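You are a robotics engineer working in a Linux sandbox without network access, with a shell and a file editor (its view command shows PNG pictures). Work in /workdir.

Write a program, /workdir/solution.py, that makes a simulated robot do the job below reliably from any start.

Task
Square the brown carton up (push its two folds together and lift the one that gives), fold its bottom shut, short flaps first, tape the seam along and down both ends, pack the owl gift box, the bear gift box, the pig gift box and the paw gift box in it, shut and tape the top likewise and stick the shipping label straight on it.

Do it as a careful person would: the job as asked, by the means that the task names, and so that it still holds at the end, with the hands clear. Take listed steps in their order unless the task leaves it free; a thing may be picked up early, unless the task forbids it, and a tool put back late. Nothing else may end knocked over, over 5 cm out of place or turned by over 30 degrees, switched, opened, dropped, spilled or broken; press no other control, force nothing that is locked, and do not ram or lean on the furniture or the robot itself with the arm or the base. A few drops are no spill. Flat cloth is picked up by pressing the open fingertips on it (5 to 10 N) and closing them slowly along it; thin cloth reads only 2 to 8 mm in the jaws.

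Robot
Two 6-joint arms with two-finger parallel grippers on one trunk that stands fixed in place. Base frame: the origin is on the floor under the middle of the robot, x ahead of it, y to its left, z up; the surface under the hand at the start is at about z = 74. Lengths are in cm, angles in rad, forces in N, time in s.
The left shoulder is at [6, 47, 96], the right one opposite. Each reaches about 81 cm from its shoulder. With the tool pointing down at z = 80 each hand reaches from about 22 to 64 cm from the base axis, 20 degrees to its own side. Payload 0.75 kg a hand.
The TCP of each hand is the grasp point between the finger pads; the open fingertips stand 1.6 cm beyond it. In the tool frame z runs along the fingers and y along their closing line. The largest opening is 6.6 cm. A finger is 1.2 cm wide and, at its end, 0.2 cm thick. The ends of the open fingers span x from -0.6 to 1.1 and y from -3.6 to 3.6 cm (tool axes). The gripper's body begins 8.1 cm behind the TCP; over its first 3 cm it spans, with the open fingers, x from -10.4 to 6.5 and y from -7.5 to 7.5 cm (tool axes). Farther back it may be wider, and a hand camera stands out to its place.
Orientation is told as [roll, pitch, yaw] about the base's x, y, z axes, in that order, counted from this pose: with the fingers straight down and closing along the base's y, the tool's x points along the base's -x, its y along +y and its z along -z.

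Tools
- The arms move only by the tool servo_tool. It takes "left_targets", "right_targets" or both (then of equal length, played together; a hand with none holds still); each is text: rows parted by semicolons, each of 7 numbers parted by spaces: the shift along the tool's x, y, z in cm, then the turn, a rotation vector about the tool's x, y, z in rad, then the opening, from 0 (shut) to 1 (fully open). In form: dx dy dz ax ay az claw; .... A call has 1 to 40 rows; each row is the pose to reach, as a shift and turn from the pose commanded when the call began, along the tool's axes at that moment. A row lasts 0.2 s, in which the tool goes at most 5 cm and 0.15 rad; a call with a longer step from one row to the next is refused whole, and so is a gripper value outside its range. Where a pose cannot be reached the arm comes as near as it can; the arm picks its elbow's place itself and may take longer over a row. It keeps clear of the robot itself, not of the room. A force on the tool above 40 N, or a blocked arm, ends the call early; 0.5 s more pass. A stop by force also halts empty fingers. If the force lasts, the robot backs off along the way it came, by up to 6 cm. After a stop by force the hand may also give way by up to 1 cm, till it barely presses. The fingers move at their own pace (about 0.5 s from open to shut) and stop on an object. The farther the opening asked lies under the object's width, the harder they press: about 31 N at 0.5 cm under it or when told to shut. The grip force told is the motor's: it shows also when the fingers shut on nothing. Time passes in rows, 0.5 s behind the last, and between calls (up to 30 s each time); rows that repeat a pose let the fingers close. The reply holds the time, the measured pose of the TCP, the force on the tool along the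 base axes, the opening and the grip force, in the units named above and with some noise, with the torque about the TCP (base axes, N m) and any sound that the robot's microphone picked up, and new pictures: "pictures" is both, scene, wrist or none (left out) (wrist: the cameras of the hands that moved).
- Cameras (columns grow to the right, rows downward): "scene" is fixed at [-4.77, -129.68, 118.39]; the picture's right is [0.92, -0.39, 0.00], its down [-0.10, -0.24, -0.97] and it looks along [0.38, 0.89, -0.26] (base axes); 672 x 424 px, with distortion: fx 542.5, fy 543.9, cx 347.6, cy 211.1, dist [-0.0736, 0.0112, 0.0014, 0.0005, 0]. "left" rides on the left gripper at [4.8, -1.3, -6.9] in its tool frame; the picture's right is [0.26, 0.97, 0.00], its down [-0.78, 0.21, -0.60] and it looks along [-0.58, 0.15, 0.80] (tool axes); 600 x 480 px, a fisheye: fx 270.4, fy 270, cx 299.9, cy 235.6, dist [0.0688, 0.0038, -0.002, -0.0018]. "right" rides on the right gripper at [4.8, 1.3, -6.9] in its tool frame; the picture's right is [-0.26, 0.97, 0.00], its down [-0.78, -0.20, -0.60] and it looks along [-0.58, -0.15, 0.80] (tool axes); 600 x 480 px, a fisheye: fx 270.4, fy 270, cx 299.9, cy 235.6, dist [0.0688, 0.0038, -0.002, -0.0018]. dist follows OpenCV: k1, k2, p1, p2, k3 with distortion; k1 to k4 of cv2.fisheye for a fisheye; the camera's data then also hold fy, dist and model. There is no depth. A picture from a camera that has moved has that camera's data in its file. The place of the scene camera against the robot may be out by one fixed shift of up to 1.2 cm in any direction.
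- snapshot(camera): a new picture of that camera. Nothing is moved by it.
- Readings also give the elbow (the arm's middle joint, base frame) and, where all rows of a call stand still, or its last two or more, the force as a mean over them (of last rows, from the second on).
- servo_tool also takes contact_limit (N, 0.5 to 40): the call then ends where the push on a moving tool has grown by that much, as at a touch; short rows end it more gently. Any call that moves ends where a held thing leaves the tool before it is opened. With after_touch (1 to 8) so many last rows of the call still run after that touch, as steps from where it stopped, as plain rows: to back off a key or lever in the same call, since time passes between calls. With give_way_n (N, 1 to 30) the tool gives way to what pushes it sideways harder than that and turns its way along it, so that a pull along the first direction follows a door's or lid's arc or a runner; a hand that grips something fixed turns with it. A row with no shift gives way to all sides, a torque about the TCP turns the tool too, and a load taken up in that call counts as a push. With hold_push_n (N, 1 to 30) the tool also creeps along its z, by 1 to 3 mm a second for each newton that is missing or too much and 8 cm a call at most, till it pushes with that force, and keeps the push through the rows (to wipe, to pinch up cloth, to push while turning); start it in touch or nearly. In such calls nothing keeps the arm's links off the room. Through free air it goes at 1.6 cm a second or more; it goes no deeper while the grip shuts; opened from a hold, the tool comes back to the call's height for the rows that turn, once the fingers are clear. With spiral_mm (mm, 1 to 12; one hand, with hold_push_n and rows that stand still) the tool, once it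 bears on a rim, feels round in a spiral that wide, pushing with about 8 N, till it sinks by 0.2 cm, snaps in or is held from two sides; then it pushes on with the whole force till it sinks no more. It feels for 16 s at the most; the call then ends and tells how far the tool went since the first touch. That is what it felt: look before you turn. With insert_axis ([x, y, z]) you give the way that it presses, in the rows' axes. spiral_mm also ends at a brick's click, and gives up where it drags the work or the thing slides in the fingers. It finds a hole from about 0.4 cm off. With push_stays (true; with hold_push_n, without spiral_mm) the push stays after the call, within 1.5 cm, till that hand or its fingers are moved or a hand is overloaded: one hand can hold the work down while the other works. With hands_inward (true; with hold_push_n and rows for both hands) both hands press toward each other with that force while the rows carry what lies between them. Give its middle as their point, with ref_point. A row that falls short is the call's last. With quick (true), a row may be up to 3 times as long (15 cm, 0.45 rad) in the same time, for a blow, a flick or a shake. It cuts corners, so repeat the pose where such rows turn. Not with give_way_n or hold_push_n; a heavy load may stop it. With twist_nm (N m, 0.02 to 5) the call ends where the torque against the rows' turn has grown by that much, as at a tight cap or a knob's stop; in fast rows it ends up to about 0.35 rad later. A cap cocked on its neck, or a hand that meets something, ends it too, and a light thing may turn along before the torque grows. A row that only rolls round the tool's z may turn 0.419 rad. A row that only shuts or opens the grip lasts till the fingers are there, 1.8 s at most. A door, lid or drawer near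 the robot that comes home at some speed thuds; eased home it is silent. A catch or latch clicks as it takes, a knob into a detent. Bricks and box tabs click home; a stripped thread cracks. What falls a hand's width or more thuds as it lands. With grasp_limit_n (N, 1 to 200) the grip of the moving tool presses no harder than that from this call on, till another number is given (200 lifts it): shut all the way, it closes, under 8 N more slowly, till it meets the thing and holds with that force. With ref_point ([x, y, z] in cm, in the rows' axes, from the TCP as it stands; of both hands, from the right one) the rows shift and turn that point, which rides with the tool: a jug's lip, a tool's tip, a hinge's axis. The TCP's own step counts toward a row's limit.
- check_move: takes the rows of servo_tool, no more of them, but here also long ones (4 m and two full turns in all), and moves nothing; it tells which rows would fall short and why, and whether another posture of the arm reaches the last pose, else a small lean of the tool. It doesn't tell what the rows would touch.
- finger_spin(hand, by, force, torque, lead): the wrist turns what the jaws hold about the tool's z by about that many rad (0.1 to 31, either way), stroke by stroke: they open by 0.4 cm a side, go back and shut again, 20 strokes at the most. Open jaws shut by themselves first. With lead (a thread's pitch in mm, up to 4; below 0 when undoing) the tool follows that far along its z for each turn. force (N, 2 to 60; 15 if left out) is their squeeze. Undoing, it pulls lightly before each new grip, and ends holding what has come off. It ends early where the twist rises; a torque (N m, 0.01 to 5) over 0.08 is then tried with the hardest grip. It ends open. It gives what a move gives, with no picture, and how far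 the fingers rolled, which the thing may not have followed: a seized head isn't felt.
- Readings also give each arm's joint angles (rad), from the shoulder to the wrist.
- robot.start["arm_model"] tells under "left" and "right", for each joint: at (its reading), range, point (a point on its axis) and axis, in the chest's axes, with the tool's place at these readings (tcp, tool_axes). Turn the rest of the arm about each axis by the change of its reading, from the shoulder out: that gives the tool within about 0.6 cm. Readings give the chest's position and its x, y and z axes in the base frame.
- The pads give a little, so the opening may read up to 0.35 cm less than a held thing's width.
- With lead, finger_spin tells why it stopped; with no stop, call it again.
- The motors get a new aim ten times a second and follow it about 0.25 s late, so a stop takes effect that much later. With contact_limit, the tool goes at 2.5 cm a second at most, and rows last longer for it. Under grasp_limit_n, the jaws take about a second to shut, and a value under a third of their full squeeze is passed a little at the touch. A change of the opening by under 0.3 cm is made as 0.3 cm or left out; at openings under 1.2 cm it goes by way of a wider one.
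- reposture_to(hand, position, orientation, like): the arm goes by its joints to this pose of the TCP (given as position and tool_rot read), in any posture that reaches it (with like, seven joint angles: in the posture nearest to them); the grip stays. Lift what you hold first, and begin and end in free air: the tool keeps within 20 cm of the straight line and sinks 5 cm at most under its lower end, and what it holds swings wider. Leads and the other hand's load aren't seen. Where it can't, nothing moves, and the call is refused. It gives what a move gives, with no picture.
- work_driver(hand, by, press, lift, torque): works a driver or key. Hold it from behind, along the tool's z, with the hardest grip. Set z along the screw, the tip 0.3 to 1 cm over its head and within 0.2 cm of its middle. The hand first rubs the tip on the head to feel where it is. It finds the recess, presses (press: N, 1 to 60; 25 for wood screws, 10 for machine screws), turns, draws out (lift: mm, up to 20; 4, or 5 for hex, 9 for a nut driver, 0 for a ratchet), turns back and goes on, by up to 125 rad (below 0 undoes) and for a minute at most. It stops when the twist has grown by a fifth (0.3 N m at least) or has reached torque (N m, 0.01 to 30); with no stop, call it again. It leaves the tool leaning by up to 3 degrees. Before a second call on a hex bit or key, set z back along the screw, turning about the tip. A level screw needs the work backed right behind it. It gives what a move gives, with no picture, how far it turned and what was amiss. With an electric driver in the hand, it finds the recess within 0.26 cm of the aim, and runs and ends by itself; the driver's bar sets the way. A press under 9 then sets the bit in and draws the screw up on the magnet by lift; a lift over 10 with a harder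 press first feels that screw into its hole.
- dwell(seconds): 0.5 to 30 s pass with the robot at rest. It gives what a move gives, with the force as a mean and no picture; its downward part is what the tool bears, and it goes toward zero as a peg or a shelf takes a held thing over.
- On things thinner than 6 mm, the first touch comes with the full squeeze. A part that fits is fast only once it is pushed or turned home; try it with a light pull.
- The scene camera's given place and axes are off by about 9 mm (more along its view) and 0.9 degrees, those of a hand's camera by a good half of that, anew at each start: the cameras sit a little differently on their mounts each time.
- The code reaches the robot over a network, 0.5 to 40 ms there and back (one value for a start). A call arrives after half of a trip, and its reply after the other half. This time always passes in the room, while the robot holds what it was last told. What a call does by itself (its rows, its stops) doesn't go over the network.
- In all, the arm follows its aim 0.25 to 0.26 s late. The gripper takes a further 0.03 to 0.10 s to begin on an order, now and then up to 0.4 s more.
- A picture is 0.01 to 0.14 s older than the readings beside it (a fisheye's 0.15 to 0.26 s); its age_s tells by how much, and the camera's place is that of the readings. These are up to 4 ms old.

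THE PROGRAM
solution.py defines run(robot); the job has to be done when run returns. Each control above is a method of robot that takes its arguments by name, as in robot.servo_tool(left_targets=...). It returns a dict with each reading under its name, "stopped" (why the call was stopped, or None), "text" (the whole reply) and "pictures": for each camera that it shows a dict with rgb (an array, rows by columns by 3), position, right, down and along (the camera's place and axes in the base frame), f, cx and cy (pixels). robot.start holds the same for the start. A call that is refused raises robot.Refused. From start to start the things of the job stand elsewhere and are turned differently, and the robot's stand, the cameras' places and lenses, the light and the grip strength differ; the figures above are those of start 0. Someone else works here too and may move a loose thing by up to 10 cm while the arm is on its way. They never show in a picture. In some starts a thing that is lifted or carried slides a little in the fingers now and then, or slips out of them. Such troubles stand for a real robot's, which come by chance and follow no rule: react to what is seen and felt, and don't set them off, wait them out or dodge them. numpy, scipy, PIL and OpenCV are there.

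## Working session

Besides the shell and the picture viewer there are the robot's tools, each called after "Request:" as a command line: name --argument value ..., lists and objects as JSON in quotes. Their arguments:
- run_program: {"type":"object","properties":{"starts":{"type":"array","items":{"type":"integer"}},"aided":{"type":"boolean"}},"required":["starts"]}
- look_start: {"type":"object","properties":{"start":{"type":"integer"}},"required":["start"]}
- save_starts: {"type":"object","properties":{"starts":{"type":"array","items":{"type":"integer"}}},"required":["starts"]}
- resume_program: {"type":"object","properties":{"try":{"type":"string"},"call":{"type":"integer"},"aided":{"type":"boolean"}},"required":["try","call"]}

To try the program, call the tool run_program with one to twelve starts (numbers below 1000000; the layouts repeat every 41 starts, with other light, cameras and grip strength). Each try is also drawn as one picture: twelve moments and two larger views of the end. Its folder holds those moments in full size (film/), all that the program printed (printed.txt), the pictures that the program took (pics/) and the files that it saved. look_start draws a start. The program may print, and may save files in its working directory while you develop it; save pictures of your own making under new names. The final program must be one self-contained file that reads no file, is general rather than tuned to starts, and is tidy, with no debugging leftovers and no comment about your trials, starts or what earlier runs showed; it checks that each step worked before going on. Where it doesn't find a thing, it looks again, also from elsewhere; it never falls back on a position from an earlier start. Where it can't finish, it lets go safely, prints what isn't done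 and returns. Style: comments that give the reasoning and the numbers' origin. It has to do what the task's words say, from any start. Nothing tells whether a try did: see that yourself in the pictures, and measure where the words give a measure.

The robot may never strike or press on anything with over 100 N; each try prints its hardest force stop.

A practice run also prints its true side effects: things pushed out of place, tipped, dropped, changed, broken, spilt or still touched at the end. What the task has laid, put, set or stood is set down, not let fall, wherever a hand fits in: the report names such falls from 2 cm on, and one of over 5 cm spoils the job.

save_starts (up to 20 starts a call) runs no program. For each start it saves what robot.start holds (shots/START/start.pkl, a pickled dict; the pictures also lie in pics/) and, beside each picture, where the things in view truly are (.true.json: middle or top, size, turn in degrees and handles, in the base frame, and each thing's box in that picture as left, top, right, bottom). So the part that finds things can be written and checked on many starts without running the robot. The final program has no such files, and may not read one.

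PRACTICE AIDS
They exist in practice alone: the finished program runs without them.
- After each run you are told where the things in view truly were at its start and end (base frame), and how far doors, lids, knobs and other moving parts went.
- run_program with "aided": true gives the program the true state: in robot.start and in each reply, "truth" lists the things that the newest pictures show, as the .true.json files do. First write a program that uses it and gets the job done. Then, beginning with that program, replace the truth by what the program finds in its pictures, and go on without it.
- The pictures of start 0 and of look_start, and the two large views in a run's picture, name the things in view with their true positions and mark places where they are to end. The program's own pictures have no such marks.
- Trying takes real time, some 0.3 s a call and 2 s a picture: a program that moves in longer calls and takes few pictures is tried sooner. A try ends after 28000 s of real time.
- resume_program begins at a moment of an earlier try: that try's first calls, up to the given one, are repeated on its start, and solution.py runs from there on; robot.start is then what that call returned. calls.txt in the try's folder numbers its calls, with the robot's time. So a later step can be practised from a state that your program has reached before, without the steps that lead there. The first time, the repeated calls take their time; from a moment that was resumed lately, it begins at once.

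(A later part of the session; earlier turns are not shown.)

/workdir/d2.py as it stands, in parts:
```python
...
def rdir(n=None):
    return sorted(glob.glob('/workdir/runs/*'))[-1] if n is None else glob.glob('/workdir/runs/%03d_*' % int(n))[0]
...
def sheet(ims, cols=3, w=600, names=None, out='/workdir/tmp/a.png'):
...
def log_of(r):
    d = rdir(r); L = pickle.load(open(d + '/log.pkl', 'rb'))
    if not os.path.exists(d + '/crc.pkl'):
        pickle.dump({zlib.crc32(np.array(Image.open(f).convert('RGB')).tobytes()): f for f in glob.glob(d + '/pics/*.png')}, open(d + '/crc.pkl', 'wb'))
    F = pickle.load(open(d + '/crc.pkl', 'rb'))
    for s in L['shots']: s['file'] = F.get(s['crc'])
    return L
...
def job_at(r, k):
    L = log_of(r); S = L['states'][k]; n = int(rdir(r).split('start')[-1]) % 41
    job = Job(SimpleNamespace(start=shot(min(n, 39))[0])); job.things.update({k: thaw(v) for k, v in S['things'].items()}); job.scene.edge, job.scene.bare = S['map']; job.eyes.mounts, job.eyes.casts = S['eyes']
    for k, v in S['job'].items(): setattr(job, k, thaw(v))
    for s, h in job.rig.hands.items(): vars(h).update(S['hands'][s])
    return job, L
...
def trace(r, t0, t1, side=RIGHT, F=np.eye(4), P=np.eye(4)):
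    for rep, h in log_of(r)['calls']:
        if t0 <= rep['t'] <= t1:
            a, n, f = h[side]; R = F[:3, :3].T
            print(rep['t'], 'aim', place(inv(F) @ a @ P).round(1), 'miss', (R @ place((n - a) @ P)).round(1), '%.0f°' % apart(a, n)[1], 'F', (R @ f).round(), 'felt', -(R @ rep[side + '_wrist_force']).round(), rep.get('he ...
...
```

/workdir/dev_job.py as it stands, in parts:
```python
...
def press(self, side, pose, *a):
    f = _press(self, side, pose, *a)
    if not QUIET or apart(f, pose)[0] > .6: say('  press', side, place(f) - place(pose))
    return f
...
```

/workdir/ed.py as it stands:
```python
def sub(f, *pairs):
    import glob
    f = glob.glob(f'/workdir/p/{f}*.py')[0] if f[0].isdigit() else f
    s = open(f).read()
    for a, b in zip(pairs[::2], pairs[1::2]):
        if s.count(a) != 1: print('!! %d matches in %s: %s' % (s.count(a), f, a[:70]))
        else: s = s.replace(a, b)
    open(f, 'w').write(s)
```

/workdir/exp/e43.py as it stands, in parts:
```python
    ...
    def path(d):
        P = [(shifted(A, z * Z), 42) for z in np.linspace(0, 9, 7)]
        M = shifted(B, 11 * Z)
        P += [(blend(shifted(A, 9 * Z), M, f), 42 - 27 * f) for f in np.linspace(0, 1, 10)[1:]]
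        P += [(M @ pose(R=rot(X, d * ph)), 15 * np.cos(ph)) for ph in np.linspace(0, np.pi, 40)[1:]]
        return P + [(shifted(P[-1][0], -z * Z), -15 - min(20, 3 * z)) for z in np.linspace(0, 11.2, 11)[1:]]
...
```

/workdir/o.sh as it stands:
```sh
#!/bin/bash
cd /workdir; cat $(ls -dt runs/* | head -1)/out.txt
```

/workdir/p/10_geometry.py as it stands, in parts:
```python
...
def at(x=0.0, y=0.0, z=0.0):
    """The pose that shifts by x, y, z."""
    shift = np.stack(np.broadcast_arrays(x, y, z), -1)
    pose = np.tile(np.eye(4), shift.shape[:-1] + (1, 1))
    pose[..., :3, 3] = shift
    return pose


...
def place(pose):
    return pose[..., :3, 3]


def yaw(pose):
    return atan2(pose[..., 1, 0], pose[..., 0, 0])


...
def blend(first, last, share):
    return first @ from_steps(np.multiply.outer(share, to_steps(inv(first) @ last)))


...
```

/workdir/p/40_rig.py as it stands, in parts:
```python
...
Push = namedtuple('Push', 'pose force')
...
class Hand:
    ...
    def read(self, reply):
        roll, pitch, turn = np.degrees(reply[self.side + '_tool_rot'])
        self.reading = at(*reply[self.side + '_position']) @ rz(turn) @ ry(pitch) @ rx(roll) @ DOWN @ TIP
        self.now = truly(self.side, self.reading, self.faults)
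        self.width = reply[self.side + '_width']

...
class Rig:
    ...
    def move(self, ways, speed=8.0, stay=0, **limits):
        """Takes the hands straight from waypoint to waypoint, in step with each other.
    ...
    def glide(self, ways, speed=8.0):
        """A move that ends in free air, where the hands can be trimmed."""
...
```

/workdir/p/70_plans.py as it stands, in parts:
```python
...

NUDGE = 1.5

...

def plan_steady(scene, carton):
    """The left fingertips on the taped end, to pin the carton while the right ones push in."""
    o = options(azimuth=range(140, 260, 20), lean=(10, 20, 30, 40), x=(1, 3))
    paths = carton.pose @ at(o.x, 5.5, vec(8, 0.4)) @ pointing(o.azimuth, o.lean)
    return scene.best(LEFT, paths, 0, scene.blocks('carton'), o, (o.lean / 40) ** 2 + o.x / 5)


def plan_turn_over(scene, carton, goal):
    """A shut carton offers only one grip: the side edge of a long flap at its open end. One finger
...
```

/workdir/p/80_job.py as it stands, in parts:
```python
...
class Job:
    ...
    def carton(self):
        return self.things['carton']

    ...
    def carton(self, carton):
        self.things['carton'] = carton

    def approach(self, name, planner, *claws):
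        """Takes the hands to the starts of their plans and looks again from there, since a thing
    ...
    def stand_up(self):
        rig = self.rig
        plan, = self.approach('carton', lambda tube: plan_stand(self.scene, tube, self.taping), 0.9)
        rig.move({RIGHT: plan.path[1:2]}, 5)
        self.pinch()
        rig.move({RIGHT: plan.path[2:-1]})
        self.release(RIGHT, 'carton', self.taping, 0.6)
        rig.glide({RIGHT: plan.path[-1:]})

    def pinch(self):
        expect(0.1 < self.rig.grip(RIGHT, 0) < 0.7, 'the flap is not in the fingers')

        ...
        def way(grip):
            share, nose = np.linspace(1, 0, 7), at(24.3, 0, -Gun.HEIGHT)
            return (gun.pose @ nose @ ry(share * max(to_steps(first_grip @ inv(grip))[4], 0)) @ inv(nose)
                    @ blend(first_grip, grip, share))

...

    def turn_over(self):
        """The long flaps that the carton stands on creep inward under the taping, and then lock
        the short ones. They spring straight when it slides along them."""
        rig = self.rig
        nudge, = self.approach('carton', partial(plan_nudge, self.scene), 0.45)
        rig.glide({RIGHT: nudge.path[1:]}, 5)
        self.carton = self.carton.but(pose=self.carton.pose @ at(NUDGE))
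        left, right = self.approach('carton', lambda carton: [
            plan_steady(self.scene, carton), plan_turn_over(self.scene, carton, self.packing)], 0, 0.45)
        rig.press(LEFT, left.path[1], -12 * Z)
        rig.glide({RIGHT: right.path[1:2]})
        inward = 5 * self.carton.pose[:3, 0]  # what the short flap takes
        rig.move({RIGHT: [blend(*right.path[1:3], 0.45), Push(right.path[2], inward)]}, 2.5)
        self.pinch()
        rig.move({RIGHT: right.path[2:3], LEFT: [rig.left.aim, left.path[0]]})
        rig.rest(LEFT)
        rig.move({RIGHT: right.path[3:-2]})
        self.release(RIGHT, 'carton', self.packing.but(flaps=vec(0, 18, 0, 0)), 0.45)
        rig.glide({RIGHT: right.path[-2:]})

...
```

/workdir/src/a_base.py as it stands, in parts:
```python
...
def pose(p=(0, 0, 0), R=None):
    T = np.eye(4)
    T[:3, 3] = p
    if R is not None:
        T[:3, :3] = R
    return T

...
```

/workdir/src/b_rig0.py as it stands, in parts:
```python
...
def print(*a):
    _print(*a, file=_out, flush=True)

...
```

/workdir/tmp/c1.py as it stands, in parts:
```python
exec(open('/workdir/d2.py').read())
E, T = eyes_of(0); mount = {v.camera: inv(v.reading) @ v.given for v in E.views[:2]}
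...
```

```bash
cd /workdir && cat p/60_eyes* && sed -n 120,200p d2.py && cat dev_job.py && cat mk.py
```

```text
# ---- Finding things

# The bounds of each thing's colour less the table's, measured under many lights.
WHITE = (-0.26, 0.0, 0.3), (0.02, 0.22, 9)
PAINTS = {'carton': ((-0.1, -0.9, -1.5), (0.45, -0.09, 1)), 'gun': ((0.42, -0.2, -2), (9, 0.3, 1)),
          'feeder': WHITE, 'label': WHITE,
          'owl': ((-9, 0.0, -2), (-0.27, 0.22, 1)), 'bear': ((-0.2, -9, -1), (0.16, -0.29, 1)),
          'pig': ((0.05, 0.07, -0.6), (0.36, 0.2, 1)), 'paw': ((-0.08, 0.22, -1.2), (0.3, 9, 1))}

# How far off a thing may be: shifts and turns, and for a carton also its skew and its four flaps.
ON_TABLE = vec(1.2, 1.2, 0.03, 0.1, 0.1, 6)
ASKEW = vec(1.2, 1.2, 1, 2.5, 2.5, 6)  # as it seems before the robot is calibrated
STANDING = vec(1.2, 1.2, 0.15, 0.7, 0.7, 5, 3, 12, 12, 12, 12)
LYING = vec(1.5, 2.5, 0.3, 0.2, 0.2, 6, 8, 3, 3, 3, 3)
IN_HAND = vec(0.4, 0.15, 0.4, 1.5, 7, 1.5)
# How far off the robot may be: a camera on its mount, each joint's zero and the arm's foot; and
# what the joints' play adds to that in any one picture.
MOUNT = {'scene': vec(0.7, 0.7, 1.1, 0.7, 0.7, 0.7), **dict.fromkeys(SIDES, vec(0.3, 0.3, 0.4, 0.4, 0.4, 0.4))}
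FAULTS = vec(1.2, 1.2, 1.2, 3, 2, 2, 0.6, 0.6, 0.6)
PLAY = {'scene': vec(0.15, 0.15, 0.15, 0.06, 0.06, 0.06), **dict.fromkeys(SIDES, vec(0.15, 0.15, 0.15, 0.3, 0.3, 0.3))}

Guess = namedtuple('Guess', 'merit thing')  # a merit of 1 is what a right guess usually has


def best_of(*guesses):
    return max(guesses, key=lambda guess: guess.merit)


def shown(view, mask, thing, poses, scale=1.0):
    """For each pose, the share of the thing's painted parts that lies on the mask. What can't be
    seen counts a third."""
    points = np.vstack([apply(part.pose, part.half * lattice(
        *(np.linspace(-0.8, 0.8, int(1.2 + np.sqrt(1.5 * h))) for h in part.half))) for part in thing.painted])
    points = points.mean(0) + scale * (points - points.mean(0))
    return view.sample(np.where(view.clear, mask - 1 / 3, 0), view.project(apply(poses, points))).mean(-1) + 1 / 3


def expected(thing):
    """The thing as it should be, and how far from that it may be."""
    if not isinstance(thing, Carton):
        return thing, ON_TABLE
    if thing.pose[2, 2] < 0.7:
        return thing, LYING
    thing = thing.standing(*place(thing.pose)[:2], yaw(thing.pose))
    if thing.flaps[list(LONG)].min() > 80:
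        return thing.with_flaps(SHORT + LONG, 90), np.r_[STANDING[:7], np.ones(4)]
    return thing, STANDING


def around(thing, distance, angle):
    x, y, _ = thing.middle[:, None] + np.arange(-distance, distance + 1)
    return x, y, np.arange(-angle, angle + 1, 10)


def likely_poses(view, mask, thing, xs, ys, turns):
    """The few places where the thing's shape best matches a patch of its colour: the patch fills
    the shape, but not the shape enlarged."""
    middle = thing.middle
    spots = lattice(xs, ys, [middle[2]])
    spots = spots[view.sample(ndimage.maximum_filter(mask, 15), view.project(spots)) > 0.5]
    poses = (at(*spots.T)[:, None] @ rz(turns) @ at(*-middle) @ thing.pose).reshape(-1, 4, 4)
    scores = np.concatenate([2 * shown(view, mask, thing, some) - shown(view, mask, thing, some, 1.5)
                             for some in np.array_split(poses, len(poses) // 9000 + 1)])
    for _ in range(8):
        if scores.max(initial=0) > 0.5:
            best = poses[scores.argmax()]
            scores[(norm(place(poses) - place(best)) < 5) & (np.abs(wrap(yaw(poses) - yaw(best))) < 19)] = 0
            yield best


class Eyes:
    def __init__(self, rig):
        self.rig, self.scene = rig, rig.scene
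        self.mounts = dict.fromkeys(MOUNT, np.zeros(6))
        self.views = [self.view(camera, rig.robot.start) for camera in (LEFT, RIGHT, 'scene')]
        # Each camera's colour cast is told by the table, which fills most of the arms' reach.
        self.casts = {}
        for view in self.views:
            pixels = view.project(lattice(range(32, 60), range(-62, 30), [TABLE]))
            colours = view.sample(view.colour, pixels)[view.sample(view.clear, pixels) > 0.9]
            self.casts[view.camera] = np.median(colours[colours[:, 1] > np.percentile(colours[:, 1], 30)], 0)

    def view(self, camera, reply=None):
        picture = (reply or self.rig.robot.snapshot(camera=camera))['pictures'][camera]
        view = View(camera, picture, np.vstack([hand.bulk() for hand in self.rig.hands.values()]))
        view.given, view.reading = view.pose, camera in SIDES and self.rig.hands[camera].reading
        view.pose = self.true_camera(view, {})
        return view

    def true_camera(self, view, changes):
        """Where a picture was taken from, by the calibration with these changes."""
        camera = view.camera
        pose = view.given @ from_steps(self.mounts[camera] + changes.get((camera, 'mount'), 0) + changes.get(view, 0))
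        if camera not in SIDES:
            return pose
        faults = self.rig.hands[camera].faults + changes.get((camera, 'faults'), 0)
        return truly(camera, view.reading, faults) @ inv(view.reading) @ pose

    @lru_cache(maxsize=8)
    def mask(self, view, name):
        """The pixels of a thing's colour. A gift box is a patch of white and its own colour; that
        and the label are filled in where they bear print."""
        def painted(paint):
            return (cv2.inRange(view.colour, *PAINTS[paint] + self.casts[view.camera]) > 0) & view.clear

        own, white = painted(name), painted('label')
        mask = np.float32(own)
        if name not in ('carton', 'gun'):
            patches = ndimage.label(ndimage.binary_closing(own | white, iterations=2))[0]
            sizes, owns, whites = (np.bincount(patches.ravel(), np.ravel(part)) for part in (patches > 0, own, white))
            mask[:] = 0
            for patch in np.flatnonzero((sizes > 100) & (owns > 0.04 * sizes) & (whites > 0.1 * sizes)):
                hull = cv2.convexHull(cv2.findNonZero(np.uint8(patches == patch)))
                inside = cv2.fillConvexPoly(0 * mask, hull, 1)
                around = cv2.dilate(inside, None, iterations=3) > 0
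                if name not in GIFT_SIZES or name == max(GIFT_SIZES, key=lambda g: painted(g)[around].sum()):
                    mask = np.maximum(mask, inside)
        return cv2.GaussianBlur(mask, (0, 0), 2)

    def tried(self, views, name, thing, doubt, frame=None):
        """How good a guess turns out, by its edges and its colour, and the thing as fitted.

        Each picture's evidence is kept apart, so that it can be taken anew once the others have
        narrowed the search.
        """
        varied = partial(thing.varied, frame=at(*place(thing.pose)) if frame is None else frame)
        evidence, sight, match = {None: (np.diag(doubt ** -2.0), 0 * doubt)}, {}, {}
        for view in views + views * (len(views) > 1):
            evidence.pop(view, None)
            weight, pull = map(sum, zip(*evidence.values()))
            mean, spread, sight[view], match[view] = fit_outline(
                view, lambda values: (view.pose @ from_steps(values[:6]), varied(values[6:])),
                self.scene.blocks(name), np.r_[np.zeros(6), np.linalg.solve(weight, pull)],
                block_diag(np.diag(PLAY[view.camera] ** 2), inv(weight)), self.rig.random)
            if match[view] > 0.35:
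                sure = inv(spread[6:, 6:])
                evidence[view] = sure - weight, sure @ mean[6:] - pull
        thing = varied(np.linalg.solve(*map(sum, zip(*evidence.values()))))
        seen = sum(sight.values())
        agreement = sum(sight[view] * match[view] for view in views) / max(seen, 0.4 + 0.5 * seen)
        colour = max(shown(view, self.mask(view, name), thing, thing.pose) for view in views)
        return Guess(agreement / thing.CLEAR * min(0.7 + 0.5 * colour, 1), thing)

    def searched(self, view, name, thing, doubt, *grid):
        return best_of(Guess(0, thing), *(self.tried([view], name, thing.but(pose=pose), doubt)
                                          for pose in likely_poses(view, self.mask(view, name), thing, *grid)))

    def glance(self, name, *cameras):
        """Finds a thing anew from where the cameras are, also if someone has moved it."""
        thing, doubt = expected(self.scene.things[name])
        self.rig.wait(0.5)  # pictures are up to 0.3 s old
        views = [self.view(camera) for camera in cameras]
        guess = self.tried(views, name, thing, doubt)
        if guess.merit < 0.9:
            thing = self.searched(views[0], name, thing, doubt, *around(thing, 16, 40)).thing
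            guess = best_of(guess, self.tried(views, name, thing, doubt))
        if guess.merit > 0.7:
            self.scene.things[name] = guess.thing
        return guess.merit > 0.7

    def aim(self, side, target, distance, slope, azimuth=None):
        plan = plan_look(self.scene, self.rig.hands[side], self.rig.hands[OTHER[side]].bulk(),
                         target, distance, slope, azimuth)
        if plan.room > 0.5:
            self.rig.travel(side, plan.path[0], 1.0)
        return plan.choice.azimuth

    def find(self, name, side, distance=26, slope=65):
        """Goes to look at a thing; where it isn't found, from farther off and from elsewhere."""
        target = self.scene.things[name].middle
        self.rig.rest(OTHER[side])
        azimuth = None
        for farther, turn in ((0, 50), (8, -100), (12, 50), (16, 0)):
            azimuth = self.aim(side, target, distance + farther, slope, azimuth) + turn
            if self.glance(name, side, 'scene'):
                return self.scene.things[name]
        raise Trouble(f'the {name} is not found')

    def grip_on(self, side, name, thing, grip, *cameras):
        """The hand's pose in the frame of what it holds, as seen."""
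        self.rig.wait(0.5)
        tip, views = self.rig.hands[side].now, [self.view(camera) for camera in cameras]
        pads, guess = tip @ inv(PAD), Guess(0.6, thing.but(pose=tip @ inv(grip)))
        for swivel in (0, -12, 12, -24, 24, -36, 36):
            if guess.merit < 0.85:
                held = thing.but(pose=pads @ ry(swivel) @ PAD @ inv(grip))
                guess = best_of(guess, self.tried(views, name, held, IN_HAND, pads))
        return inv(guess.thing.pose) @ tip

    def survey(self):
        """Finds the things, and calibrates the robot by seeing them from many postures."""
        shapes = {'carton': Flat(at(z=TABLE)), 'gun': Gun(at(z=TABLE + Gun.HEIGHT)),
                  'feeder': Feeder(at(z=TABLE + Feeder.HEIGHT)),
                  **{name: Gift(at(z=TABLE + size[2] / 2), size) for name, size in GIFT_SIZES.items()}}
        best, fresh = dict.fromkeys(shapes, Guess(0, None)), self.views[:2]
        for count, (x, y) in enumerate(lattice((40, 52, 30), (36, 18, -2, -26, -55))):
            side = RIGHT if y < 0 else LEFT
            self.rig.rest(OTHER[side])
            self.aim(side, (x, y, TABLE), 40, 80)
            for view, (name, shape) in itertools.product(fresh + [self.still_view(side)], shapes.items()):
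                turns = np.arange(0, shape.PERIOD, 10) - shape.PERIOD / 2
                best[name] = best_of(best[name], self.searched(
                    view, name, shape, ON_TABLE, range(20, 72), range(-85, 45), turns))
            fresh, missing = [], [name for name, guess in best.items() if guess.merit < 0.9 - count / 60]
            if count >= 4 and not missing:
                break
        expect(not missing, 'not found: ' + ', '.join(missing))
        self.scene.things.update({name: guess.thing for name, guess in best.items()})
        map_table(self.scene, self.views)
        for side in (RIGHT, LEFT):
            self.rig.rest(OTHER[side])
            for pose in plan_tour(self.scene, side, self.rig.hands[OTHER[side]].bulk(), self.rig.random):
                self.rig.travel(side, pose, 1.0)
                self.still_view(side)
        self.calibrate()
        map_table(self.scene, self.views)

    def still_view(self, side):
        self.rig.wait(0.5)
        self.views.append(self.view(side))
        return self.views[-1]

    def calibrate(self):
        """Finds each thing in each picture by itself, and then the faults that make all pictures
        agree best. Outlines that stay far off count less and less."""
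        things, sights = self.scene.things, {}
        for view, (name, thing) in itertools.product(self.views, things.items()):
            merit, thing = self.searched(view, name, thing, ASKEW, *around(thing, 6, 10))
            if merit > 0.65:
                sights.setdefault(view, {})[name] = Sight(view, view.pose, thing, self.scene.blocks(name))
        doubts = {**dict.fromkeys(things, ON_TABLE * (4, 4, 1, 1, 1, 2)),
                  **{(camera, 'mount'): doubt for camera, doubt in MOUNT.items()},
                  **{(side, 'faults'): FAULTS for side in SIDES},
                  **{view: PLAY[view.camera] for view in self.views}}
        spreads = np.concatenate(list(doubts.values()))
        index = dict(zip(doubts, np.split(np.arange(len(spreads)), np.cumsum(list(map(len, doubts.values()))))))

        def changes(values):
            return {key: (spreads * values)[i] for key, i in index.items()}

        def fitted(name, changed):
            return things[name].varied(changed[name], at(*place(things[name].pose)))

        def misfits(view, changed):
            pose = self.true_camera(view, changed)
            return np.concatenate([sight.shifts(pose, fitted(name, changed)) for name, sight in sights[view].items()])

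        values = 0 * spreads
        for pixels in (60, 20, 8, 4, 3):
            weight, pull = np.eye(len(values)), -values
            for view, seen in sights.items():
                keys = index.keys() & {view, (view.camera, 'mount'), (view.camera, 'faults'), *seen}
                basis = np.eye(len(values))[np.concatenate([index[key] for key in keys])]
                off = misfits(view, changes(values))
                levers = slopes(lambda step: misfits(view, changes(values + step @ basis)), 0 * basis[:, 0]) @ basis
                trust = np.concatenate([sight.weights for sight in seen.values()]) / (1 + (off / pixels) ** 2) ** 2 / 2
                weight, pull = weight + levers.T * trust @ levers, pull - levers.T * trust @ off
            values = values + np.linalg.solve(weight, pull)
        changed = changes(values)
        things.update({name: fitted(name, changed) for name in things})
        for view in self.views:
            view.pose = self.true_camera(view, changed)
        for camera in MOUNT:
            self.mounts[camera] = self.mounts[camera] + changed[camera, 'mount']
        for side, hand in self.rig.hands.items():
            hand.correct(changed[side, 'faults'])


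    return E, C['T']
def look_at(r, k, L=None):
    """(eyes, views, before, after, true, look) of a logged look"""
    L = L or log_of(r); F = pickle.load(open(rdir(r) + '/crc.pkl', 'rb')); l = L['looks'][k]; V = []
    for c, crc, pose in l['views']: v = View(c, picture(F[crc]), l['arms']); v.pose = pose; V.append(v)
    E = object.__new__(Eyes); E.scene = SimpleNamespace(blocks=lambda *a: [Block(*b) for b in l['others']], things={l['name']: thaw(l['before'])}); E.casts = l['casts']
    E.rig = SimpleNamespace(random=np.random.default_rng(0), wait=lambda s: 0, hands={s: SimpleNamespace(now=l.get('tip')) for s in SIDES}); E.view = lambda c: [v for v in V if v.camera == c][0]
    return E, V, thaw(l['before']), thaw(l['after']), thaw(l['true']), l
def looks_sheet(r, ks, w=450, cols=4):
    ims = []
    for k in ks:
        E, V, b, a, t, l = look_at(r, k); ims += [show(v, a, t)[::-1, ::-1] if v.camera in SIDES else show(v, a, t) for v in V]
    sheet(ims, cols, w)
def trace(r, t0, t1, side=RIGHT, F=np.eye(4), P=np.eye(4)):
    for rep, h in log_of(r)['calls']:
        if t0 <= rep['t'] <= t1:
            a, n, f = h[side]; R = F[:3, :3].T
            print(rep['t'], 'aim', place(inv(F) @ a @ P).round(1), 'miss', (R @ place((n - a) @ P)).round(1), '%.0f°' % apart(a, n)[1], 'F', (R @ f).round(), 'felt', -(R @ rep[side + '_wrist_force']).round(), rep.get('heard') or '')
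def film(r, t):
    return min(glob.glob(rdir(r) + '/film/*'), key=lambda f: abs(float(f.split('_')[-1][:-5]) - t))


# ======== DEV: truth comparison, resume ========
DEV.n = 0
class Proxy:
    def __init__(s, robot): s.robot, s.start, s.Refused = robot, robot.start, robot.Refused
    def __getattr__(s, k):
        def call(**kw):
            r = getattr(s.robot, k)(**kw); DEV.n += 1
            if k == 'snapshot': note(r)
            return r
        return call
def truth_of(name, guess, age=1.0):
    T = {k: v for k, v in DEV.T.items() if v['t'] > DEV.t - age}
    try: return true_thing(T, 'flat' if isinstance(guess, Flat) else name, guess)
    except Exception as e: say('truth?', repr(e))
def off(th, tr):
    if tr is None: return '(no truth) at', np.r_[place(th.pose), yaw(th.pose)]
    per = 90 if isinstance(th, Gift) and th.half[0] == th.half[1] else th.PERIOD
    r = ['err', np.r_[place(th.pose) - place(tr.pose), wrap(yaw(th.pose) - yaw(tr.pose), per)]]
    if isinstance(th, Carton): r += [np.r_[th.skew - tr.skew, th.flaps - tr.flaps].round().astype(int), 'true', np.r_[place(tr.pose), yaw(tr.pose)], np.r_[tr.skew, tr.flaps].round().astype(int)]
    return r
_view, _tried, _glance, _grip_on, _survey, _approach, _grip, _press = Eyes.view, Eyes.tried, Eyes.glance, Eyes.grip_on, Eyes.survey, Job.approach, Rig.grip, Rig.press
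def view(self, camera, reply=None):
    v = _view(self, camera, reply); v.arms = np.vstack([h.bulk() for h in self.rig.hands.values()]); v.crc = zlib.crc32(np.ascontiguousarray(v.rgb).tobytes()); DEV.views = getattr(DEV, 'views', [])[-5:] + [v]; return v
def tried(self, *a, **k):
    g = _tried(self, *a, **k); DEV.merits = getattr(DEV, 'merits', []) + [g.merit]; return g
def record(self, kind, name, cameras, before, after, **more):
    tr = truth_of(name, after)
    DEV.looks.append(dict(kind=kind, name=name, t=DEV.t, before=freeze(before), after=freeze(after), true=freeze(tr), views=[(v.camera, v.crc, v.pose) for v in DEV.views[-len(cameras):]],
        arms=np.vstack([h.bulk() for h in self.rig.hands.values()]), others=[tuple(b) for b in self.scene.blocks(name)], casts=self.casts, **more))
    return tr
def glance(self, name, *cameras, **k):
    before, DEV.merits = self.scene.things[name], []
    ok = _glance(self, name, *cameras, **k); th = self.scene.things[name]
    tr = record(self, 'glance', name, cameras, before, th, **k)
    bad = tr is not None and (not ok or apart(th.pose, tr.pose)[0] > .7 or isinstance(th, Carton) and np.abs(np.r_[th.flaps - tr.flaps, 2 * (th.skew - tr.skew)]).max() > 6)
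    if bad or not ok or not QUIET or isinstance(th, Carton) and (not near(before.pose, th.pose, .7, 2) or np.abs(before.flaps - th.flaps).max() > 4):
        say('#%d' % (len(DEV.looks) - 1), 'BAD' if bad else 'see' if ok else 'MISS', name, ''.join(c[0] for c in cameras), max(DEV.merits[0], DEV.merits[-1]), *off(th, tr))
    if bad and RESCUE: self.scene.things[name] = tr; return True
    return ok
def grip_on(self, side, name, thing, grip, *cameras, **k):
    DEV.merits = []; g = _grip_on(self, side, name, thing, grip, *cameras, **k); tip = self.rig.hands[side].now; th = thing.but(pose=tip @ inv(g))
    tr = record(self, 'grip', name, cameras, thing.but(pose=tip @ inv(grip)), th, tip=tip)
    if name == 'gun' or not QUIET or not near(g, grip, .5, 4) or max(DEV.merits) < .7:
        say('#%d grip' % (len(DEV.looks) - 1), name, max(DEV.merits), to_steps(inv(g) @ grip), *(('roller err', place(th.pose @ at(*Gun.ROLLER)) - place(tr.pose @ at(*Gun.ROLLER))) if tr and name == 'gun' else ()))
    return g
def survey(self):
    _survey(self)
    say('faults', *[h.faults for h in self.rig.hands.values()]); say(*[x for k, th in self.scene.things.items() for x in (k, off(th, truth_of(k, th, 999))[1])])
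_calibrate = Eyes.calibrate
def calibrate(self):
    DEV.states['cal'] = dict(things={k: freeze(v) for k, v in self.scene.things.items()}, views=[(v.camera, v.crc, v.reading, v.arms) for v in self.views], T=DEV.T, casts=self.casts); _calibrate(self)
Eyes.calibrate = calibrate
def approach(self, *a):
    plans = _approach(self, *a)
    for p in plans:
        if p.room < (.5 if QUIET else 1): say('  ', tell(p))
    return plans
def grip(self, side, claw, *a):
    w = _grip(self, side, claw, *a)
    if claw == 0 and not QUIET: say('  width', w, 'miss', self.hands[side].miss)
    return w
def press(self, side, pose, *a):
    f = _press(self, side, pose, *a)
    if not QUIET or apart(f, pose)[0] > .6: say('  press', side, place(f) - place(pose))
    return f
Eyes.view, Eyes.tried, Eyes.glance, Eyes.grip_on, Eyes.survey, Job.approach, Rig.grip, Rig.press = view, tried, glance, grip_on, survey, approach, grip, press
def freeze(x): return (type(x).__name__, {k: v for k, v in vars(x).items() if k != 'parts'}) if isinstance(x, Thing) else x
def thaw(x):
    if not isinstance(x, tuple): return x
    if x[0] == 'Gift': return Gift(x[1]['pose'], 2 * x[1]['half'])
    t = object.__new__(globals()[x[0]]); vars(t).update(x[1]); return t
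KEPT = ('squaring', 'taping', 'packing', 'packer', 'needed')
def save(job):
    return dict(call=DEV.n, t=DEV.t, things={k: freeze(v) for k, v in job.things.items()}, map=(job.scene.edge, job.scene.bare), eyes=(dict(job.eyes.mounts), job.eyes.casts), job={k: freeze(getattr(job, k)) for k in KEPT},
        hands={s: {k: v for k, v in vars(h).items() if k != 'load'} for s, h in job.rig.hands.items()})
def restore(job, S):
    DEV.n = S['call']; job.things.update({k: thaw(v) for k, v in S['things'].items()}); job.scene.edge, job.scene.bare = S['map']; job.eyes.mounts, job.eyes.casts = S['eyes']
    for k, v in S['job'].items(): setattr(job, k, thaw(v))
    for s, h in job.rig.hands.items(): vars(h).update(S['hands'][s])
_einit = Eyes.__init__
def einit(self, rig):
    if RESUME: self.rig, self.scene, self.views = rig, rig.scene, []
    else: _einit(self, rig)
Eyes.__init__ = einit
_steps = Job.steps
def steps(job):
    if RESUME: restore(job, pickle.loads(zlib.decompress(RESUME)))
    def wrapped(k, title, step):
        def go():
            DEV.states.setdefault(k, save(job)); say('==', k, title, 'call', DEV.n)
            try: step()
            except Trouble as e: say('TROUBLE', e, '<', ' '.join(f'{f.name}:{f.lineno}' for f in traceback.extract_tb(e.__traceback__)[1:-1])); raise
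        return title, go
    return [wrapped(k, *s) for k, s in enumerate(_steps(job)) if FIRST <= k <= LAST]
Job.steps = steps
_run = run
def run(robot): dev_run(Proxy(robot), _run)
def watch(cls, name, fmt=lambda self, r, *a, **k: [r]):
    f = getattr(cls, name)
    def g(self, *a, **k):
        r = f(self, *a, **k); o = fmt(self, r, *a, **k)
        if o is not None: say(' ', name, *o)
        return r
    setattr(cls, name, g)
watch(Job, 'touch_table')
def peek(rig, tag='peek'):
    rig.robot.snapshot(camera='scene'); th = rig.scene.things.get('carton'); tr = truth_of('carton', th if isinstance(th, Carton) else lying(th))
    if tr: say('  ', tag, np.r_[place(tr.pose), yaw(tr.pose)], np.r_[tr.skew, tr.flaps].round().astype(int))
    return tr
watch(Rig, 'wait', lambda self, r, s: peek(self, 'held') and None if s > 5 and not QUIET else None)
"""mk.py [final] | mk.py [from=RUN:STEP] [last=K] [rescue=1] [quiet=1] [add=file]"""
import sys, glob, pickle, zlib, py_compile
A = dict(a.split('=') if '=' in a else (a, 1) for a in sys.argv[1:])
s = ''.join(open(f).read() for f in sorted(glob.glob('/workdir/p/[1-8]*.py')))
if 'final' not in A:
    res, first = None, 0
    if 'from' in A:
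        r, first = A['from'].split(':'); d = glob.glob(f'/workdir/runs/{r}*')[0]; S = pickle.load(open(d + '/log.pkl', 'rb'))['states'][int(first)]
        res = zlib.compress(pickle.dumps(S)); print('resume', d.split('/')[-1], 'call', S['call'])
    s += ''.join(open('/workdir/' + f).read() for f in ['truth.py', 'dev_log.py', 'dev_job.py'] + ([A['add']] if 'add' in A else []))
    s += f"\nRESUME = {res!r}\nFIRST, LAST, RESCUE, QUIET = {first}, {A.get('last', 99)}, {A.get('rescue', 0)}, {A.get('quiet', 0)}\n"
open('/workdir/solution.py', 'w').write(s); py_compile.compile('/workdir/solution.py', doraise=True)
```

```bash
cd /workdir && ./o.sh | tail -20; cat truth.py | head -60; cat dev_log.py | head -60; ls *.py | tr '\n' ' '
```

```text
  644 == 8 turn it over call 300
  655 #0 see carton rs 0.97 err [-0.1 -0.3  0.   1.1] [ 0 -4 -4  0  0] true [ 35.8 -10.2  92.1 141.6] [-1 94 94 90 90]
  667 #1 see carton lrs 0.95 err [-0.1 -0.3  0.1  0.5] [ 0 -4 -4 -1  0] true [ 34.6  -9.2  92.1 143. ] [-1 94 94 90 90]
  672   press left [0.  0.  0.1]
  678   width 0.00 miss [ 1.1 -1.2  0.2]
  678 TROUBLE the flap is not in the fingers < turn_over:2101 pinch:1964
  678 real 179 s, 12 calls, 6 pictures
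def true_thing(T, name, guess=None):
    """The true Thing from a dict of truth entries, or None."""
    from scipy.optimize import least_squares
    def unit(v): return np.asarray(v, float) / norm(np.asarray(v, float))
    if name in GIFT_SIZES:
        t = T.get(name + ' gift box')
        return t and Gift(at(*t['centre']) @ rz(t['yaw']), t['size'])
    if name == 'feeder':
        t = T.get('shipping label')
        return t and Feeder(at(*t['centre']) @ rz(t['yaw'] + 90) @ at(-5.7))
    if name == 'gun':
        t = T.get('red tape gun')
        if not t: return None
        if t['tilt'] < 3: return Gun(at(*t['centre'][:2], 76.9) @ rz(t['yaw']) @ at(-9.33, -1.73))
        def res(p):
            G = guess.pose @ from_steps(p); u = G[:3, 0]
            return np.r_[(place(G) - t['handles'][0]) / .03, (place(G @ at(9.33, 1.73)) - t['centre']) / .03, (np.degrees(np.arccos(np.clip(G[2, 2], -1, 1))) - t['tilt']) / .3, wrap(yaw(G) - t['yaw']) / .3 * min(1, 8 * np.hypot(*u[:2]))]
        return Gun(guess.pose @ from_steps(least_squares(res, np.zeros(6)).x))
    if name == 'flat':
        t = T.get('brown carton inside')
        if not t: return None
        a = t['yaw'] + 90
        w = T.get('brown carton back wall')
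        if w: d = np.subtract(w['centre'], w['pivot']); a = (a + atan2(d[1], d[0]) - 90) / 2
        return Flat(at(*t['top'][:2], 74) @ rz(a) @ at(4.5))
    if name == 'carton':
        W = {s: T.get(f'brown carton {s} wall') for s in ('left', 'right', 'back')}
        s = 'right' if W['right'] else 'left'
        w = W[s]
        if not w: return None
        th = w['now']; x = -unit(w['axis']); d = unit(np.subtract(w['centre'], w['pivot']))
        if s == 'left': d = -d
        y = -Rotation.from_rotvec(x * np.radians(th - 1.25)).apply(d)
        if W['left'] and W['right']: y = unit(np.subtract(W['left']['centre'], W['right']['centre']))
        z = unit(np.cross(x, y)); y = np.cross(z, x)
        mid = np.mean([W[k]['centre'] for k in SIDES], 0) if W['left'] and W['right'] else np.array(w['centre']) + (11.17 if s == 'right' else -11.17) * y
        end = 'top' if guess.floored else 'bottom'
        kz = x if guess.floored else -x
        kx = y if y @ guess.pose[:3, 0] > 0 else -y
        K = at(*mid + 5.05 * kz); K[:3, :3] = np.column_stack([kx, np.cross(kz, kx), kz])
        names = (['left', 'right'] if kx @ y > 0 else ['right', 'left']) + (['front', 'back'] if K[:3, 1] @ z > 0 else ['back', 'front'])
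        flaps = [T.get(f'brown carton {n} {end} flap', {'now': g})['now'] for n, g in zip(names, guess.flaps)]
        e = K[:3, :3].T @ (-cos(th) * y + sin(th) * z)
        return Carton(K, flaps, guess.floored, wrap(atan2(e[1], e[0]) - 90, 180))
_ranked = Scene.ranked
def ranked(self, side, paths, claw, blocks, choices, cost=0.0, load=NOTHING, beside=NOTHING, enough=2.0, count=1):
    import sys
    plans = _ranked(self, side, paths, claw, blocks, choices, cost, load, beside, enough, count)
    fr = sys._getframe(1)
    while fr and not fr.f_code.co_name.startswith('plan_'): fr = fr.f_back
    name = fr.f_code.co_name[5:] if fr else '?'
    for p in plans:
        def why(p=p):
            q, span = posture(side, p.path); r = []
            J = np.minimum(q - JOINT_LOW, JOINT_HIGH - q) / 4; i, j = np.unravel_index(J.argmin(), J.shape); r.append((J.min(), f'q{j + 1}@{i}'))
            r.append(((REACH - span).min(), f'reach@{span.argmax()}'))
            if np.abs(np.diff(q, axis=0)).max(initial=0) > 120: r.append((-9, 'jump'))
            bl = [b for b in blocks if b.pose.ndim < 4]
            g = np.stack([self.gaps(p.swept[:, [k]], bl) for k in range(p.swept.shape[1])]); k, i, j = np.unravel_index(g.argmin(), g.shape)
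            part = 'arm' if k < 13 else 'finger' if k < 35 else 'cam' if k == 35 else 'rail' if k < 46 else 'body' if k < 52 else 'dummy' if k < 55 else 'load'


# ======== DEV: logging ========
import pickle, time as _time, traceback, zlib
np.set_printoptions(suppress=True, linewidth=200, precision=2)
DEV = SimpleNamespace(T={}, t=0.0, shots=[], calls=[], looks=[], out=[], t0=_time.time(), states={})
def say(*a):
    DEV.out.append('%5.0f ' % DEV.t + ' '.join(str(x.round(1)) if isinstance(x, np.ndarray) else '%.2f' % x if isinstance(x, float) else str(x) for x in a))
def note(reply):
    DEV.t = reply.get('t', DEV.t)
    t = reply.get('truth') or []
    DEV.T = {**DEV.T, **{x['name']: dict(x, t=DEV.t) for x in (t['things'] if isinstance(t, dict) else t)}}
    slim = {k: v for k, v in reply.items() if k not in ('pictures', 'truth', 'text', 'arm_model')}
    slim = DEV.last = {**getattr(DEV, 'last', {}), 'heard': '', **slim}
    for c, p in (reply.get('pictures') or {}).items():
        DEV.shots.append(dict(camera=c, crc=zlib.crc32(np.ascontiguousarray(p['rgb']).tobytes()), reply=slim, T=DEV.T))
    return slim
_take = Rig.take
def take(self, reply):
    _take(self, reply)
    DEV.calls.append((note(reply), {s: (h.aim, h.now, h.force) for s, h in self.hands.items()}))
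    if reply.get('stopped') and 'as much as was asked' not in reply['stopped']: say('STOP', reply['stopped'][:150])
    if reply.get('heard') and (not QUIET or set(reply['heard'].split(', ')) != {'rip'}): say('heard', reply['heard'])
    return reply
Rig.take = take
def dev_run(robot, main):
    note(robot.start)
    try: main(robot)
    except Trouble: pass
    except BaseException as e: say(repr(e), '<', ' '.join(f'{f.name}:{f.lineno}' for f in traceback.extract_tb(e.__traceback__)[3:]))
    say('real %.0f s, %d calls, %d pictures' % (_time.time() - DEV.t0, len(DEV.calls), len(DEV.shots)))
    open('out.txt', 'w').write('\n'.join(DEV.out) + '\n')
    pickle.dump({k: getattr(DEV, k) for k in ('shots', 'calls', 'looks', 'states')}, open('log.pkl', 'wb'))
d2.py dev.py dev_job.py dev_log.py dry.py dry_more.py ed.py mk.py solution.py truth.py 
```

```bash
cd /workdir && export OMP_NUM_THREADS=1 OPENBLAS_NUM_THREADS=1 && cat >> d2.py <<'E'
def legs(r, end='top', t0=0):
    last = None
    for s in log_of(r)['shots']:
        if s['reply']['t'] < t0: continue
        v = tuple(round(s['T'].get(f'brown carton {n} {end} flap', {'now': np.nan})['now'], 1) for n in ('left', 'right', 'front', 'back'))
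        if v != last: print(int(s['reply']['t']), v, end='; ')
        last = v
    print()
E
cat > tmp/t.py <<'E'
exec(open('/workdir/d2.py').read())
for r in (69,70,71,72): 
    try: legs(r)
    except Exception as e: print(r, repr(e))
L=log_of(72); job,_=job_at(72,8)
trace(72,667,700,RIGHT,job.carton.pose); trace(72,667,700,LEFT,job.carton.pose)
print({k:v for k,v in L['shots'][-1]['T']['brown carton front top flap'].items()})
E
python3 tmp/t.py; tail -30 runs/072*/printed.txt | cut -c1-200 | head -5; ls runs/072*/
```

```text
497 (nan, -0.0, 0.2, nan); 507 (nan, -0.0, 0.2, 2.0); 507 (nan, -0.0, 0.2, 2.0); 515 (nan, -0.0, 0.2, 2.0); 515 (nan, -0.0, 0.2, 2.0); 530 (-0.0, -0.0, 0.2, 2.0); 537 (-0.0, -0.0, 2.1, 0.1); 546 (-0.0, -0.0, 2.1, -0.0); 
497 (-0.0, -0.0, 0.2, 2.0); 537 (-0.0, -0.0, 2.8, -0.6); 548 (-0.0, -0.0, 2.8, -0.7); 
497 (-0.0, -0.0, 0.2, 2.0); 537 (-0.0, -0.0, 1.8, 0.5); 548 (-0.0, -0.0, 1.8, 0.1); 620 (-0.0, -0.0, 1.8, -0.5); 632 (-0.0, -0.0, 1.4, 0.7); 
644 (-0.0, -0.0, 1.4, 0.7); 
667.4 aim [-12.6   7.9  -5. ] miss [-0.2 -0.3 -0.2] 1° F [0. 0. 0.] felt [2. 4. 1.] 
671.5 aim [-12.6   7.9  -5. ] miss [-0.2 -0.3 -0.2] 1° F [0. 0. 0.] felt [3. 2. 1.] 
672.3 aim [-12.6   7.9  -5. ] miss [-0.2 -0.3 -0.2] 1° F [0. 0. 0.] felt [2. 3. 1.] 
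674.2 aim [-11.6   7.7 -14.8] miss [-0.   0.3  0.3] 0° F [0. 0. 0.] felt [-2. -3. -2.] 
676.5 aim [ -7.6   7.9 -14.8] miss [-2.2  0.3  0.1] 3° F [5. 0. 0.] felt [17.  3.  3.] 
678.1 aim [ -7.6   7.9 -14.8] miss [-1.6  0.3  0.2] 2° F [5. 0. 0.] felt [15.  2.  3.] 
667.4 aim [3.9 5.5 8. ] miss [ 0.1 -0.2 -0.6] 1° F [0. 0. 0.] felt [-5.  2.  1.] 
671.5 aim [4.  5.6 0.4] miss [0.2 0.4 0.1] 0° F [  0.  -0. -12.] felt [  1.  -1. -22.] 
672.3 aim [4.  5.6 0.5] miss [ 0.2  0.4 -0. ] 0° F [  0.  -0. -12.] felt [  1.  -2. -20.] 
674.2 aim [4.  5.6 0.5] miss [0.2 0.4 0. ] 0° F [  0.  -0. -12.] felt [  1.  -2. -21.] 
676.5 aim [4.  5.6 0.5] miss [ 0.5  0.4 -0. ] 1° F [  0.  -0. -12.] felt [ -5.   1. -23.] 
678.1 aim [4.  5.6 0.5] miss [ 0.6  0.5 -0. ] 1° F [  0.  -0. -12.] felt [ -4.   1. -21.] 
{'name': 'brown carton front top flap', 'centre': [39.6, -2.8, 78.0], 'handles': [[39.5, -2.9, 74.8]], 'moves': 'turns', 'axis': [-0.8, 0.6, 0.0], 'pivot': [39.6, -2.7, 82.1], 'now': 1.4, 'shut_open': [90.0, 0.0], 't': 667.4}
calls.txt
crc.pkl
film
film.png
log.pkl
out.txt
pics
printed.txt
solution.py
```

```bash
cd /workdir && cat > tmp/e.py <<'E'
from ed import sub
import re
s=open('p/70_plans.py').read()
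a=s.index('NUDGE = 1.5'); b=s.index('def plan_steady')
open('p/70_plans.py','w').write(s[:a]+s[b:])
s=open('p/80_job.py').read()
a=s.index('    def turn_over'); b=s.index("        self.pinch()\n        rig.move({RIGHT: right.path[2:3], LEFT")
s=s[:a]+'''    def turn_over(self):
        """A long flap that the carton stands on locks the short ones if it leans in by only 2
        degrees. The left hand then sways the carton on them until both are out of the way."""
        rig = self.rig
        left, right = self.approach('carton', lambda carton: [
            plan_steady(self.scene, carton), plan_turn_over(self.scene, carton, self.packing)], 0, 0.45)
        along, across = self.carton.pose[:3, :2].T
        pinned = rig.press(LEFT, left.path[1], -12 * Z)
        rig.glide({RIGHT: right.path[1:2]})
        rig.move({RIGHT: [blend(*right.path[1:3], 0.45), Push(right.path[2], 5 * along)]}, 2.5)
        for sway in (0.8, 1.6):
            if rig.right.miss @ along < -1:
                rig.move({LEFT: [Push(at(*y * across) @ pinned, -12 * Z) for y in (-sway, sway, 0)]}, 0.7)
'''+s[b:]
open('p/80_job.py','w').write(s)
E
PYTHONPATH=. python3 tmp/e.py && python3 mk.py from=071:8 last=13
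```

```text
resume 071_start0 call 300
```

Request:
resume_program --try "071_start0" --call 300 --aided true

```text
start 0: the program ran to its end; ended at 712 s after 34 calls; force stops 0; side effects: ct fence tipped; ct fence was pushed out of place; picture: runs/073_start0/film.png
truly, at the start (base frame, cm): owl gift box middle [43.1, 8.4, 76.1], turned -102.0 degrees; brown carton inside top [37.0, -23.0, 82.3], turned -90.0 degrees; bear gift box middle [34.1, 15.7, 75.6], turned -117.0 degrees; pig gift box middle [29.8, 4.2, 75.7], turned 160.0 degrees; paw gift box middle [34.9, -8.5, 75.4], turned 88.0 degrees; shipping label middle [53.5, 1.5, 81.5], turned -90.0 degrees; brown carton back wall middle [41.5, -39.0, 75.1], turned to 178.0 degrees (shut 90.0, open 0.0); brown carton right wall middle [41.5, -42.0, 74.5], turned to 2.0 degrees (shut 90.0, open 0.0); brown carton back bottom flap middle [32.4, -39.0, 75.1], turned to 0.0 degrees (shut 90.0, open 0.0); brown carton back top flap middle [50.6, -39.0, 75.1], turned to 0.0 degrees (shut 90.0, open 0.0); brown carton right bottom flap middle [32.8, -42.0, 74.5], turned to -0.0 degrees (shut 90.0, open 0.0); brown carton right top flap middle [50.2, -42.0, 74.5], turned to -0.0 degrees (shut 90.0, open 0.0); brown carton front bottom flap middle [32.4, -23.0, 74.2], turned to 0.0 degrees (shut 90.0, open 0.0); brown carton left wall middle [41.5, -20.0, 74.8], turned to 2.0 degrees (shut 90.0, open 0.0); brown carton front top flap middle [50.6, -23.0, 74.2], turned to 0.0 degrees (shut 90.0, open 0.0); brown carton left bottom flap middle [32.8, -20.0, 74.8], turned to 0.0 degrees (shut 90.0, open 0.0)
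truly, at the end (base frame, cm): brown carton middle [36.0, -41.1, 74.2], turned 125.0 degrees; owl gift box middle [52.4, 22.3, 76.1], turned -100.0 degrees; brown carton inside top [39.6, -38.5, 82.3], turned 125.0 degrees; bear gift box middle [41.9, 32.1, 75.6], turned -120.0 degrees; pig gift box middle [55.7, 36.2, 75.7], turned 150.0 degrees; paw gift box middle [48.5, 42.1, 76.1], turned 130.0 degrees; shipping label middle [53.5, 1.5, 81.5], turned -90.0 degrees; brown carton back wall middle [35.9, -40.9, 90.5], turned to 90.7 degrees (shut 90.0, open 0.0); brown carton back top flap middle [28.4, -46.2, 90.6], turned to -0.6 degrees (shut 90.0, open 0.0); brown carton back bottom flap middle [40.0, -38.0, 86.5], turned to 90.4 degrees (shut 90.0, open 0.0); brown carton right wall middle [29.4, -31.9, 82.4], turned to 89.3 degrees (shut 90.0, open 0.0); brown carton right top flap middle [22.3, -36.9, 82.3], turned to 0.0 degrees (shut 90.0, open 0.0); brown carton right bottom flap middle [35.5, -32.5, 82.4], turned to 91.4 degrees (shut 90.0, open 0.0); brown carton left top flap middle [34.9, -54.4, 82.4], turned to 11.8 degrees (shut 90.0, open 0.0); brown carton left wall middle [42.4, -50.1, 82.4], turned to 89.3 degrees (shut 90.0, open 0.0); brown carton front bottom flap middle [40.1, -38.1, 78.2], turned to 90.4 degrees (shut 90.0, open 0.0)
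truly, parts that move: brown carton back wall turns from 90 (shut) to 0 (open) degrees: 178 at the start, 90.7 to 178 on the way, 90.7 at the end; brown carton right wall turns from 90 (shut) to 0 (open) degrees: 2 at the start, 2 to 89.3 on the way, 89.3 at the end; brown carton back bottom flap turns from 90 (shut) to 0 (open) degrees: 0 at the start, 0 to 90.5 on the way, 90.4 at the end; brown carton back top flap turns from 90 (shut) to 0 (open) degrees: 0 at the start, -2.5 to 2 on the way, -0.6 at the end; brown carton right bottom flap turns from 90 (shut) to 0 (open) degrees: -0 at the start, -0 to 94.2 on the way, 91.4 at the end; brown carton right top flap turns from 90 (shut) to 0 (open) degrees: -0 at the start, -0 to -0 on the way, 0 at the end; brown carton front bottom flap turns from 90 (shut) to 0 (open) degrees: 0 at the start, 0 to 90.5 on the way, 90.4 at the end; brown carton left wall turns from 90 (shut) to 0 (open) degrees: 2 at the start, 2 to 89.3 on the way, 89.3 at the end
```

```bash
cd /workdir && ./o.sh
```

```text
  644 == 8 turn it over call 300
  654 #0 see carton lrs 0.96 err [-0.  -0.4  0.1  0. ] [ 1 -4 -5  0  0] true [ 35.8 -10.2  92.1 141.9] [-1 94 94 90 90]
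  659   press left [0.  0.  0.2]
  665   width 0.24 miss [-0.6  0.2 -0.4]
  690 == 9 open its top call 317
  699 #1 BAD carton ls 0.34 err [  2.2  47.9   1.9 -30.3] [-1  0  6  1  0] true [ 31.8 -43.9  82.4 125.3] [ 1  0 12 -1  0]
  702 #2 BAD carton ls 0.28 err [  2.2  47.9   1.9 -30.3] [-1  0  6  1  0] true [ 31.8 -43.9  82.4 125.3] [ 1  0 12 -1  0]
  708 #3 BAD carton ls 0.27 err [  2.2  47.9   1.9 -30.3] [-1  0  6  1  0] true [ 31.8 -43.9  82.4 125.3] [ 1  0 12 -1  0]
  712 #4 BAD carton ls 0.23 err [  2.2  47.9   1.9 -30.3] [-1  0  6  1  0] true [ 31.8 -43.9  82.4 125.3] [ 1  0 12 -1  0]
  712 TROUBLE the carton is not found < open_top:2098 lead_to:1960
  712 real 74 s, 23 calls, 12 pictures
```

```bash
cd /workdir && export OMP_NUM_THREADS=1 OPENBLAS_NUM_THREADS=1 && ls runs/073*/film; cat > tmp/t.py <<'E'
exec(open('/workdir/d2.py').read())
job,_=job_at(73,8)
trace(73,660,691,RIGHT,job.carton.pose)
for rep,h in log_of(73)['calls']:
    if 664<rep['t']<691: print(rep['t'], rep['right_width'], rep['right_finger_force'], end='; ')
p=plan_turn_over(job.scene,job.carton,job.packing); print(p.choice, p.room, place(job.packing.pose), yaw(job.packing.pose))
sheet([f for f in sorted(glob.glob(rdir(73)+'/film/*')) if 662<float(f.split('_')[-1][:-5])<696][:6],3,560)
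E
python3 tmp/t.py
```

```text
00_644s.png
01_644s.png
02_644s.png
03_654s.png
04_690s.png
05_699s.png
06_699s.png
07_703s.png
08_708s.png
09_712s.png
10_712s.png
11_712s.png
660.7 aim [-13.1   8.2 -14.8] miss [-0.2  0.1 -0.3] 0° F [0. 0. 0.] felt [-1. -3. -1.] 
663.1 aim [ -9.1   8.2 -14.8] miss [ 0.4  0.2 -0.5] 1° F [5. 0. 0.] felt [5. 3. 5.] 
664.6 aim [ -9.1   8.2 -14.8] miss [ 0.6  0.2 -0.4] 1° F [5. 0. 0.] felt [7. 2. 0.] 
667.9 aim [ -9.1   8.2 -14.8] miss [ 0.4  0.2 -0.4] 1° F [0. 0. 0.] felt [-0.  1.  1.] 
672.1 aim [ -9.1   8.2 -14.8] miss [ 0.4  0.2 -0.4] 1° F [0. 0. 0.] felt [ 1.  1. -1.] 
680.6 aim [-2.1 -9.6 -3.9] miss [ 8.2 -5.9 15.6] 27° F [0. 0. 0.] felt [2. 5. 3.] 
685.2 aim [-2.1 -9.6 -3.9] miss [-0.4 -0.1  0.4] 1° F [0. 0. 0.] felt [ 0.  2. -5.] 
687.5 aim [-2.1 -9.6 -3.9] miss [-0.5 -0.2  0.4] 1° F [0. 0. 0.] felt [ 0. -2. -1.] 
690.3 aim [-5.7 -6.   6. ] miss [-0.2  0.1 -0.7] 1° F [0. 0. 0.] felt [-0. -1.  2.] 
664.6 0.24 30.8; 667.9 0.24 31.2; 672.1 0.24 30.9; 680.6 0.24 31.4; 685.2 0.24 30.8; 687.5 2.94 0.4; 690.3 2.94 0.0; namespace(pitch=np.float64(28.0), level=np.float64(8.0), high=np.float64(23.0), late=np.float64(0.0), flap=np.float64(1.0), _why=<function ranked.<locals>.why at 0x7f40bda8b6a0>, _name='turn_over') 2.292531505319636 [34.    4.   84.28] 95.0
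```

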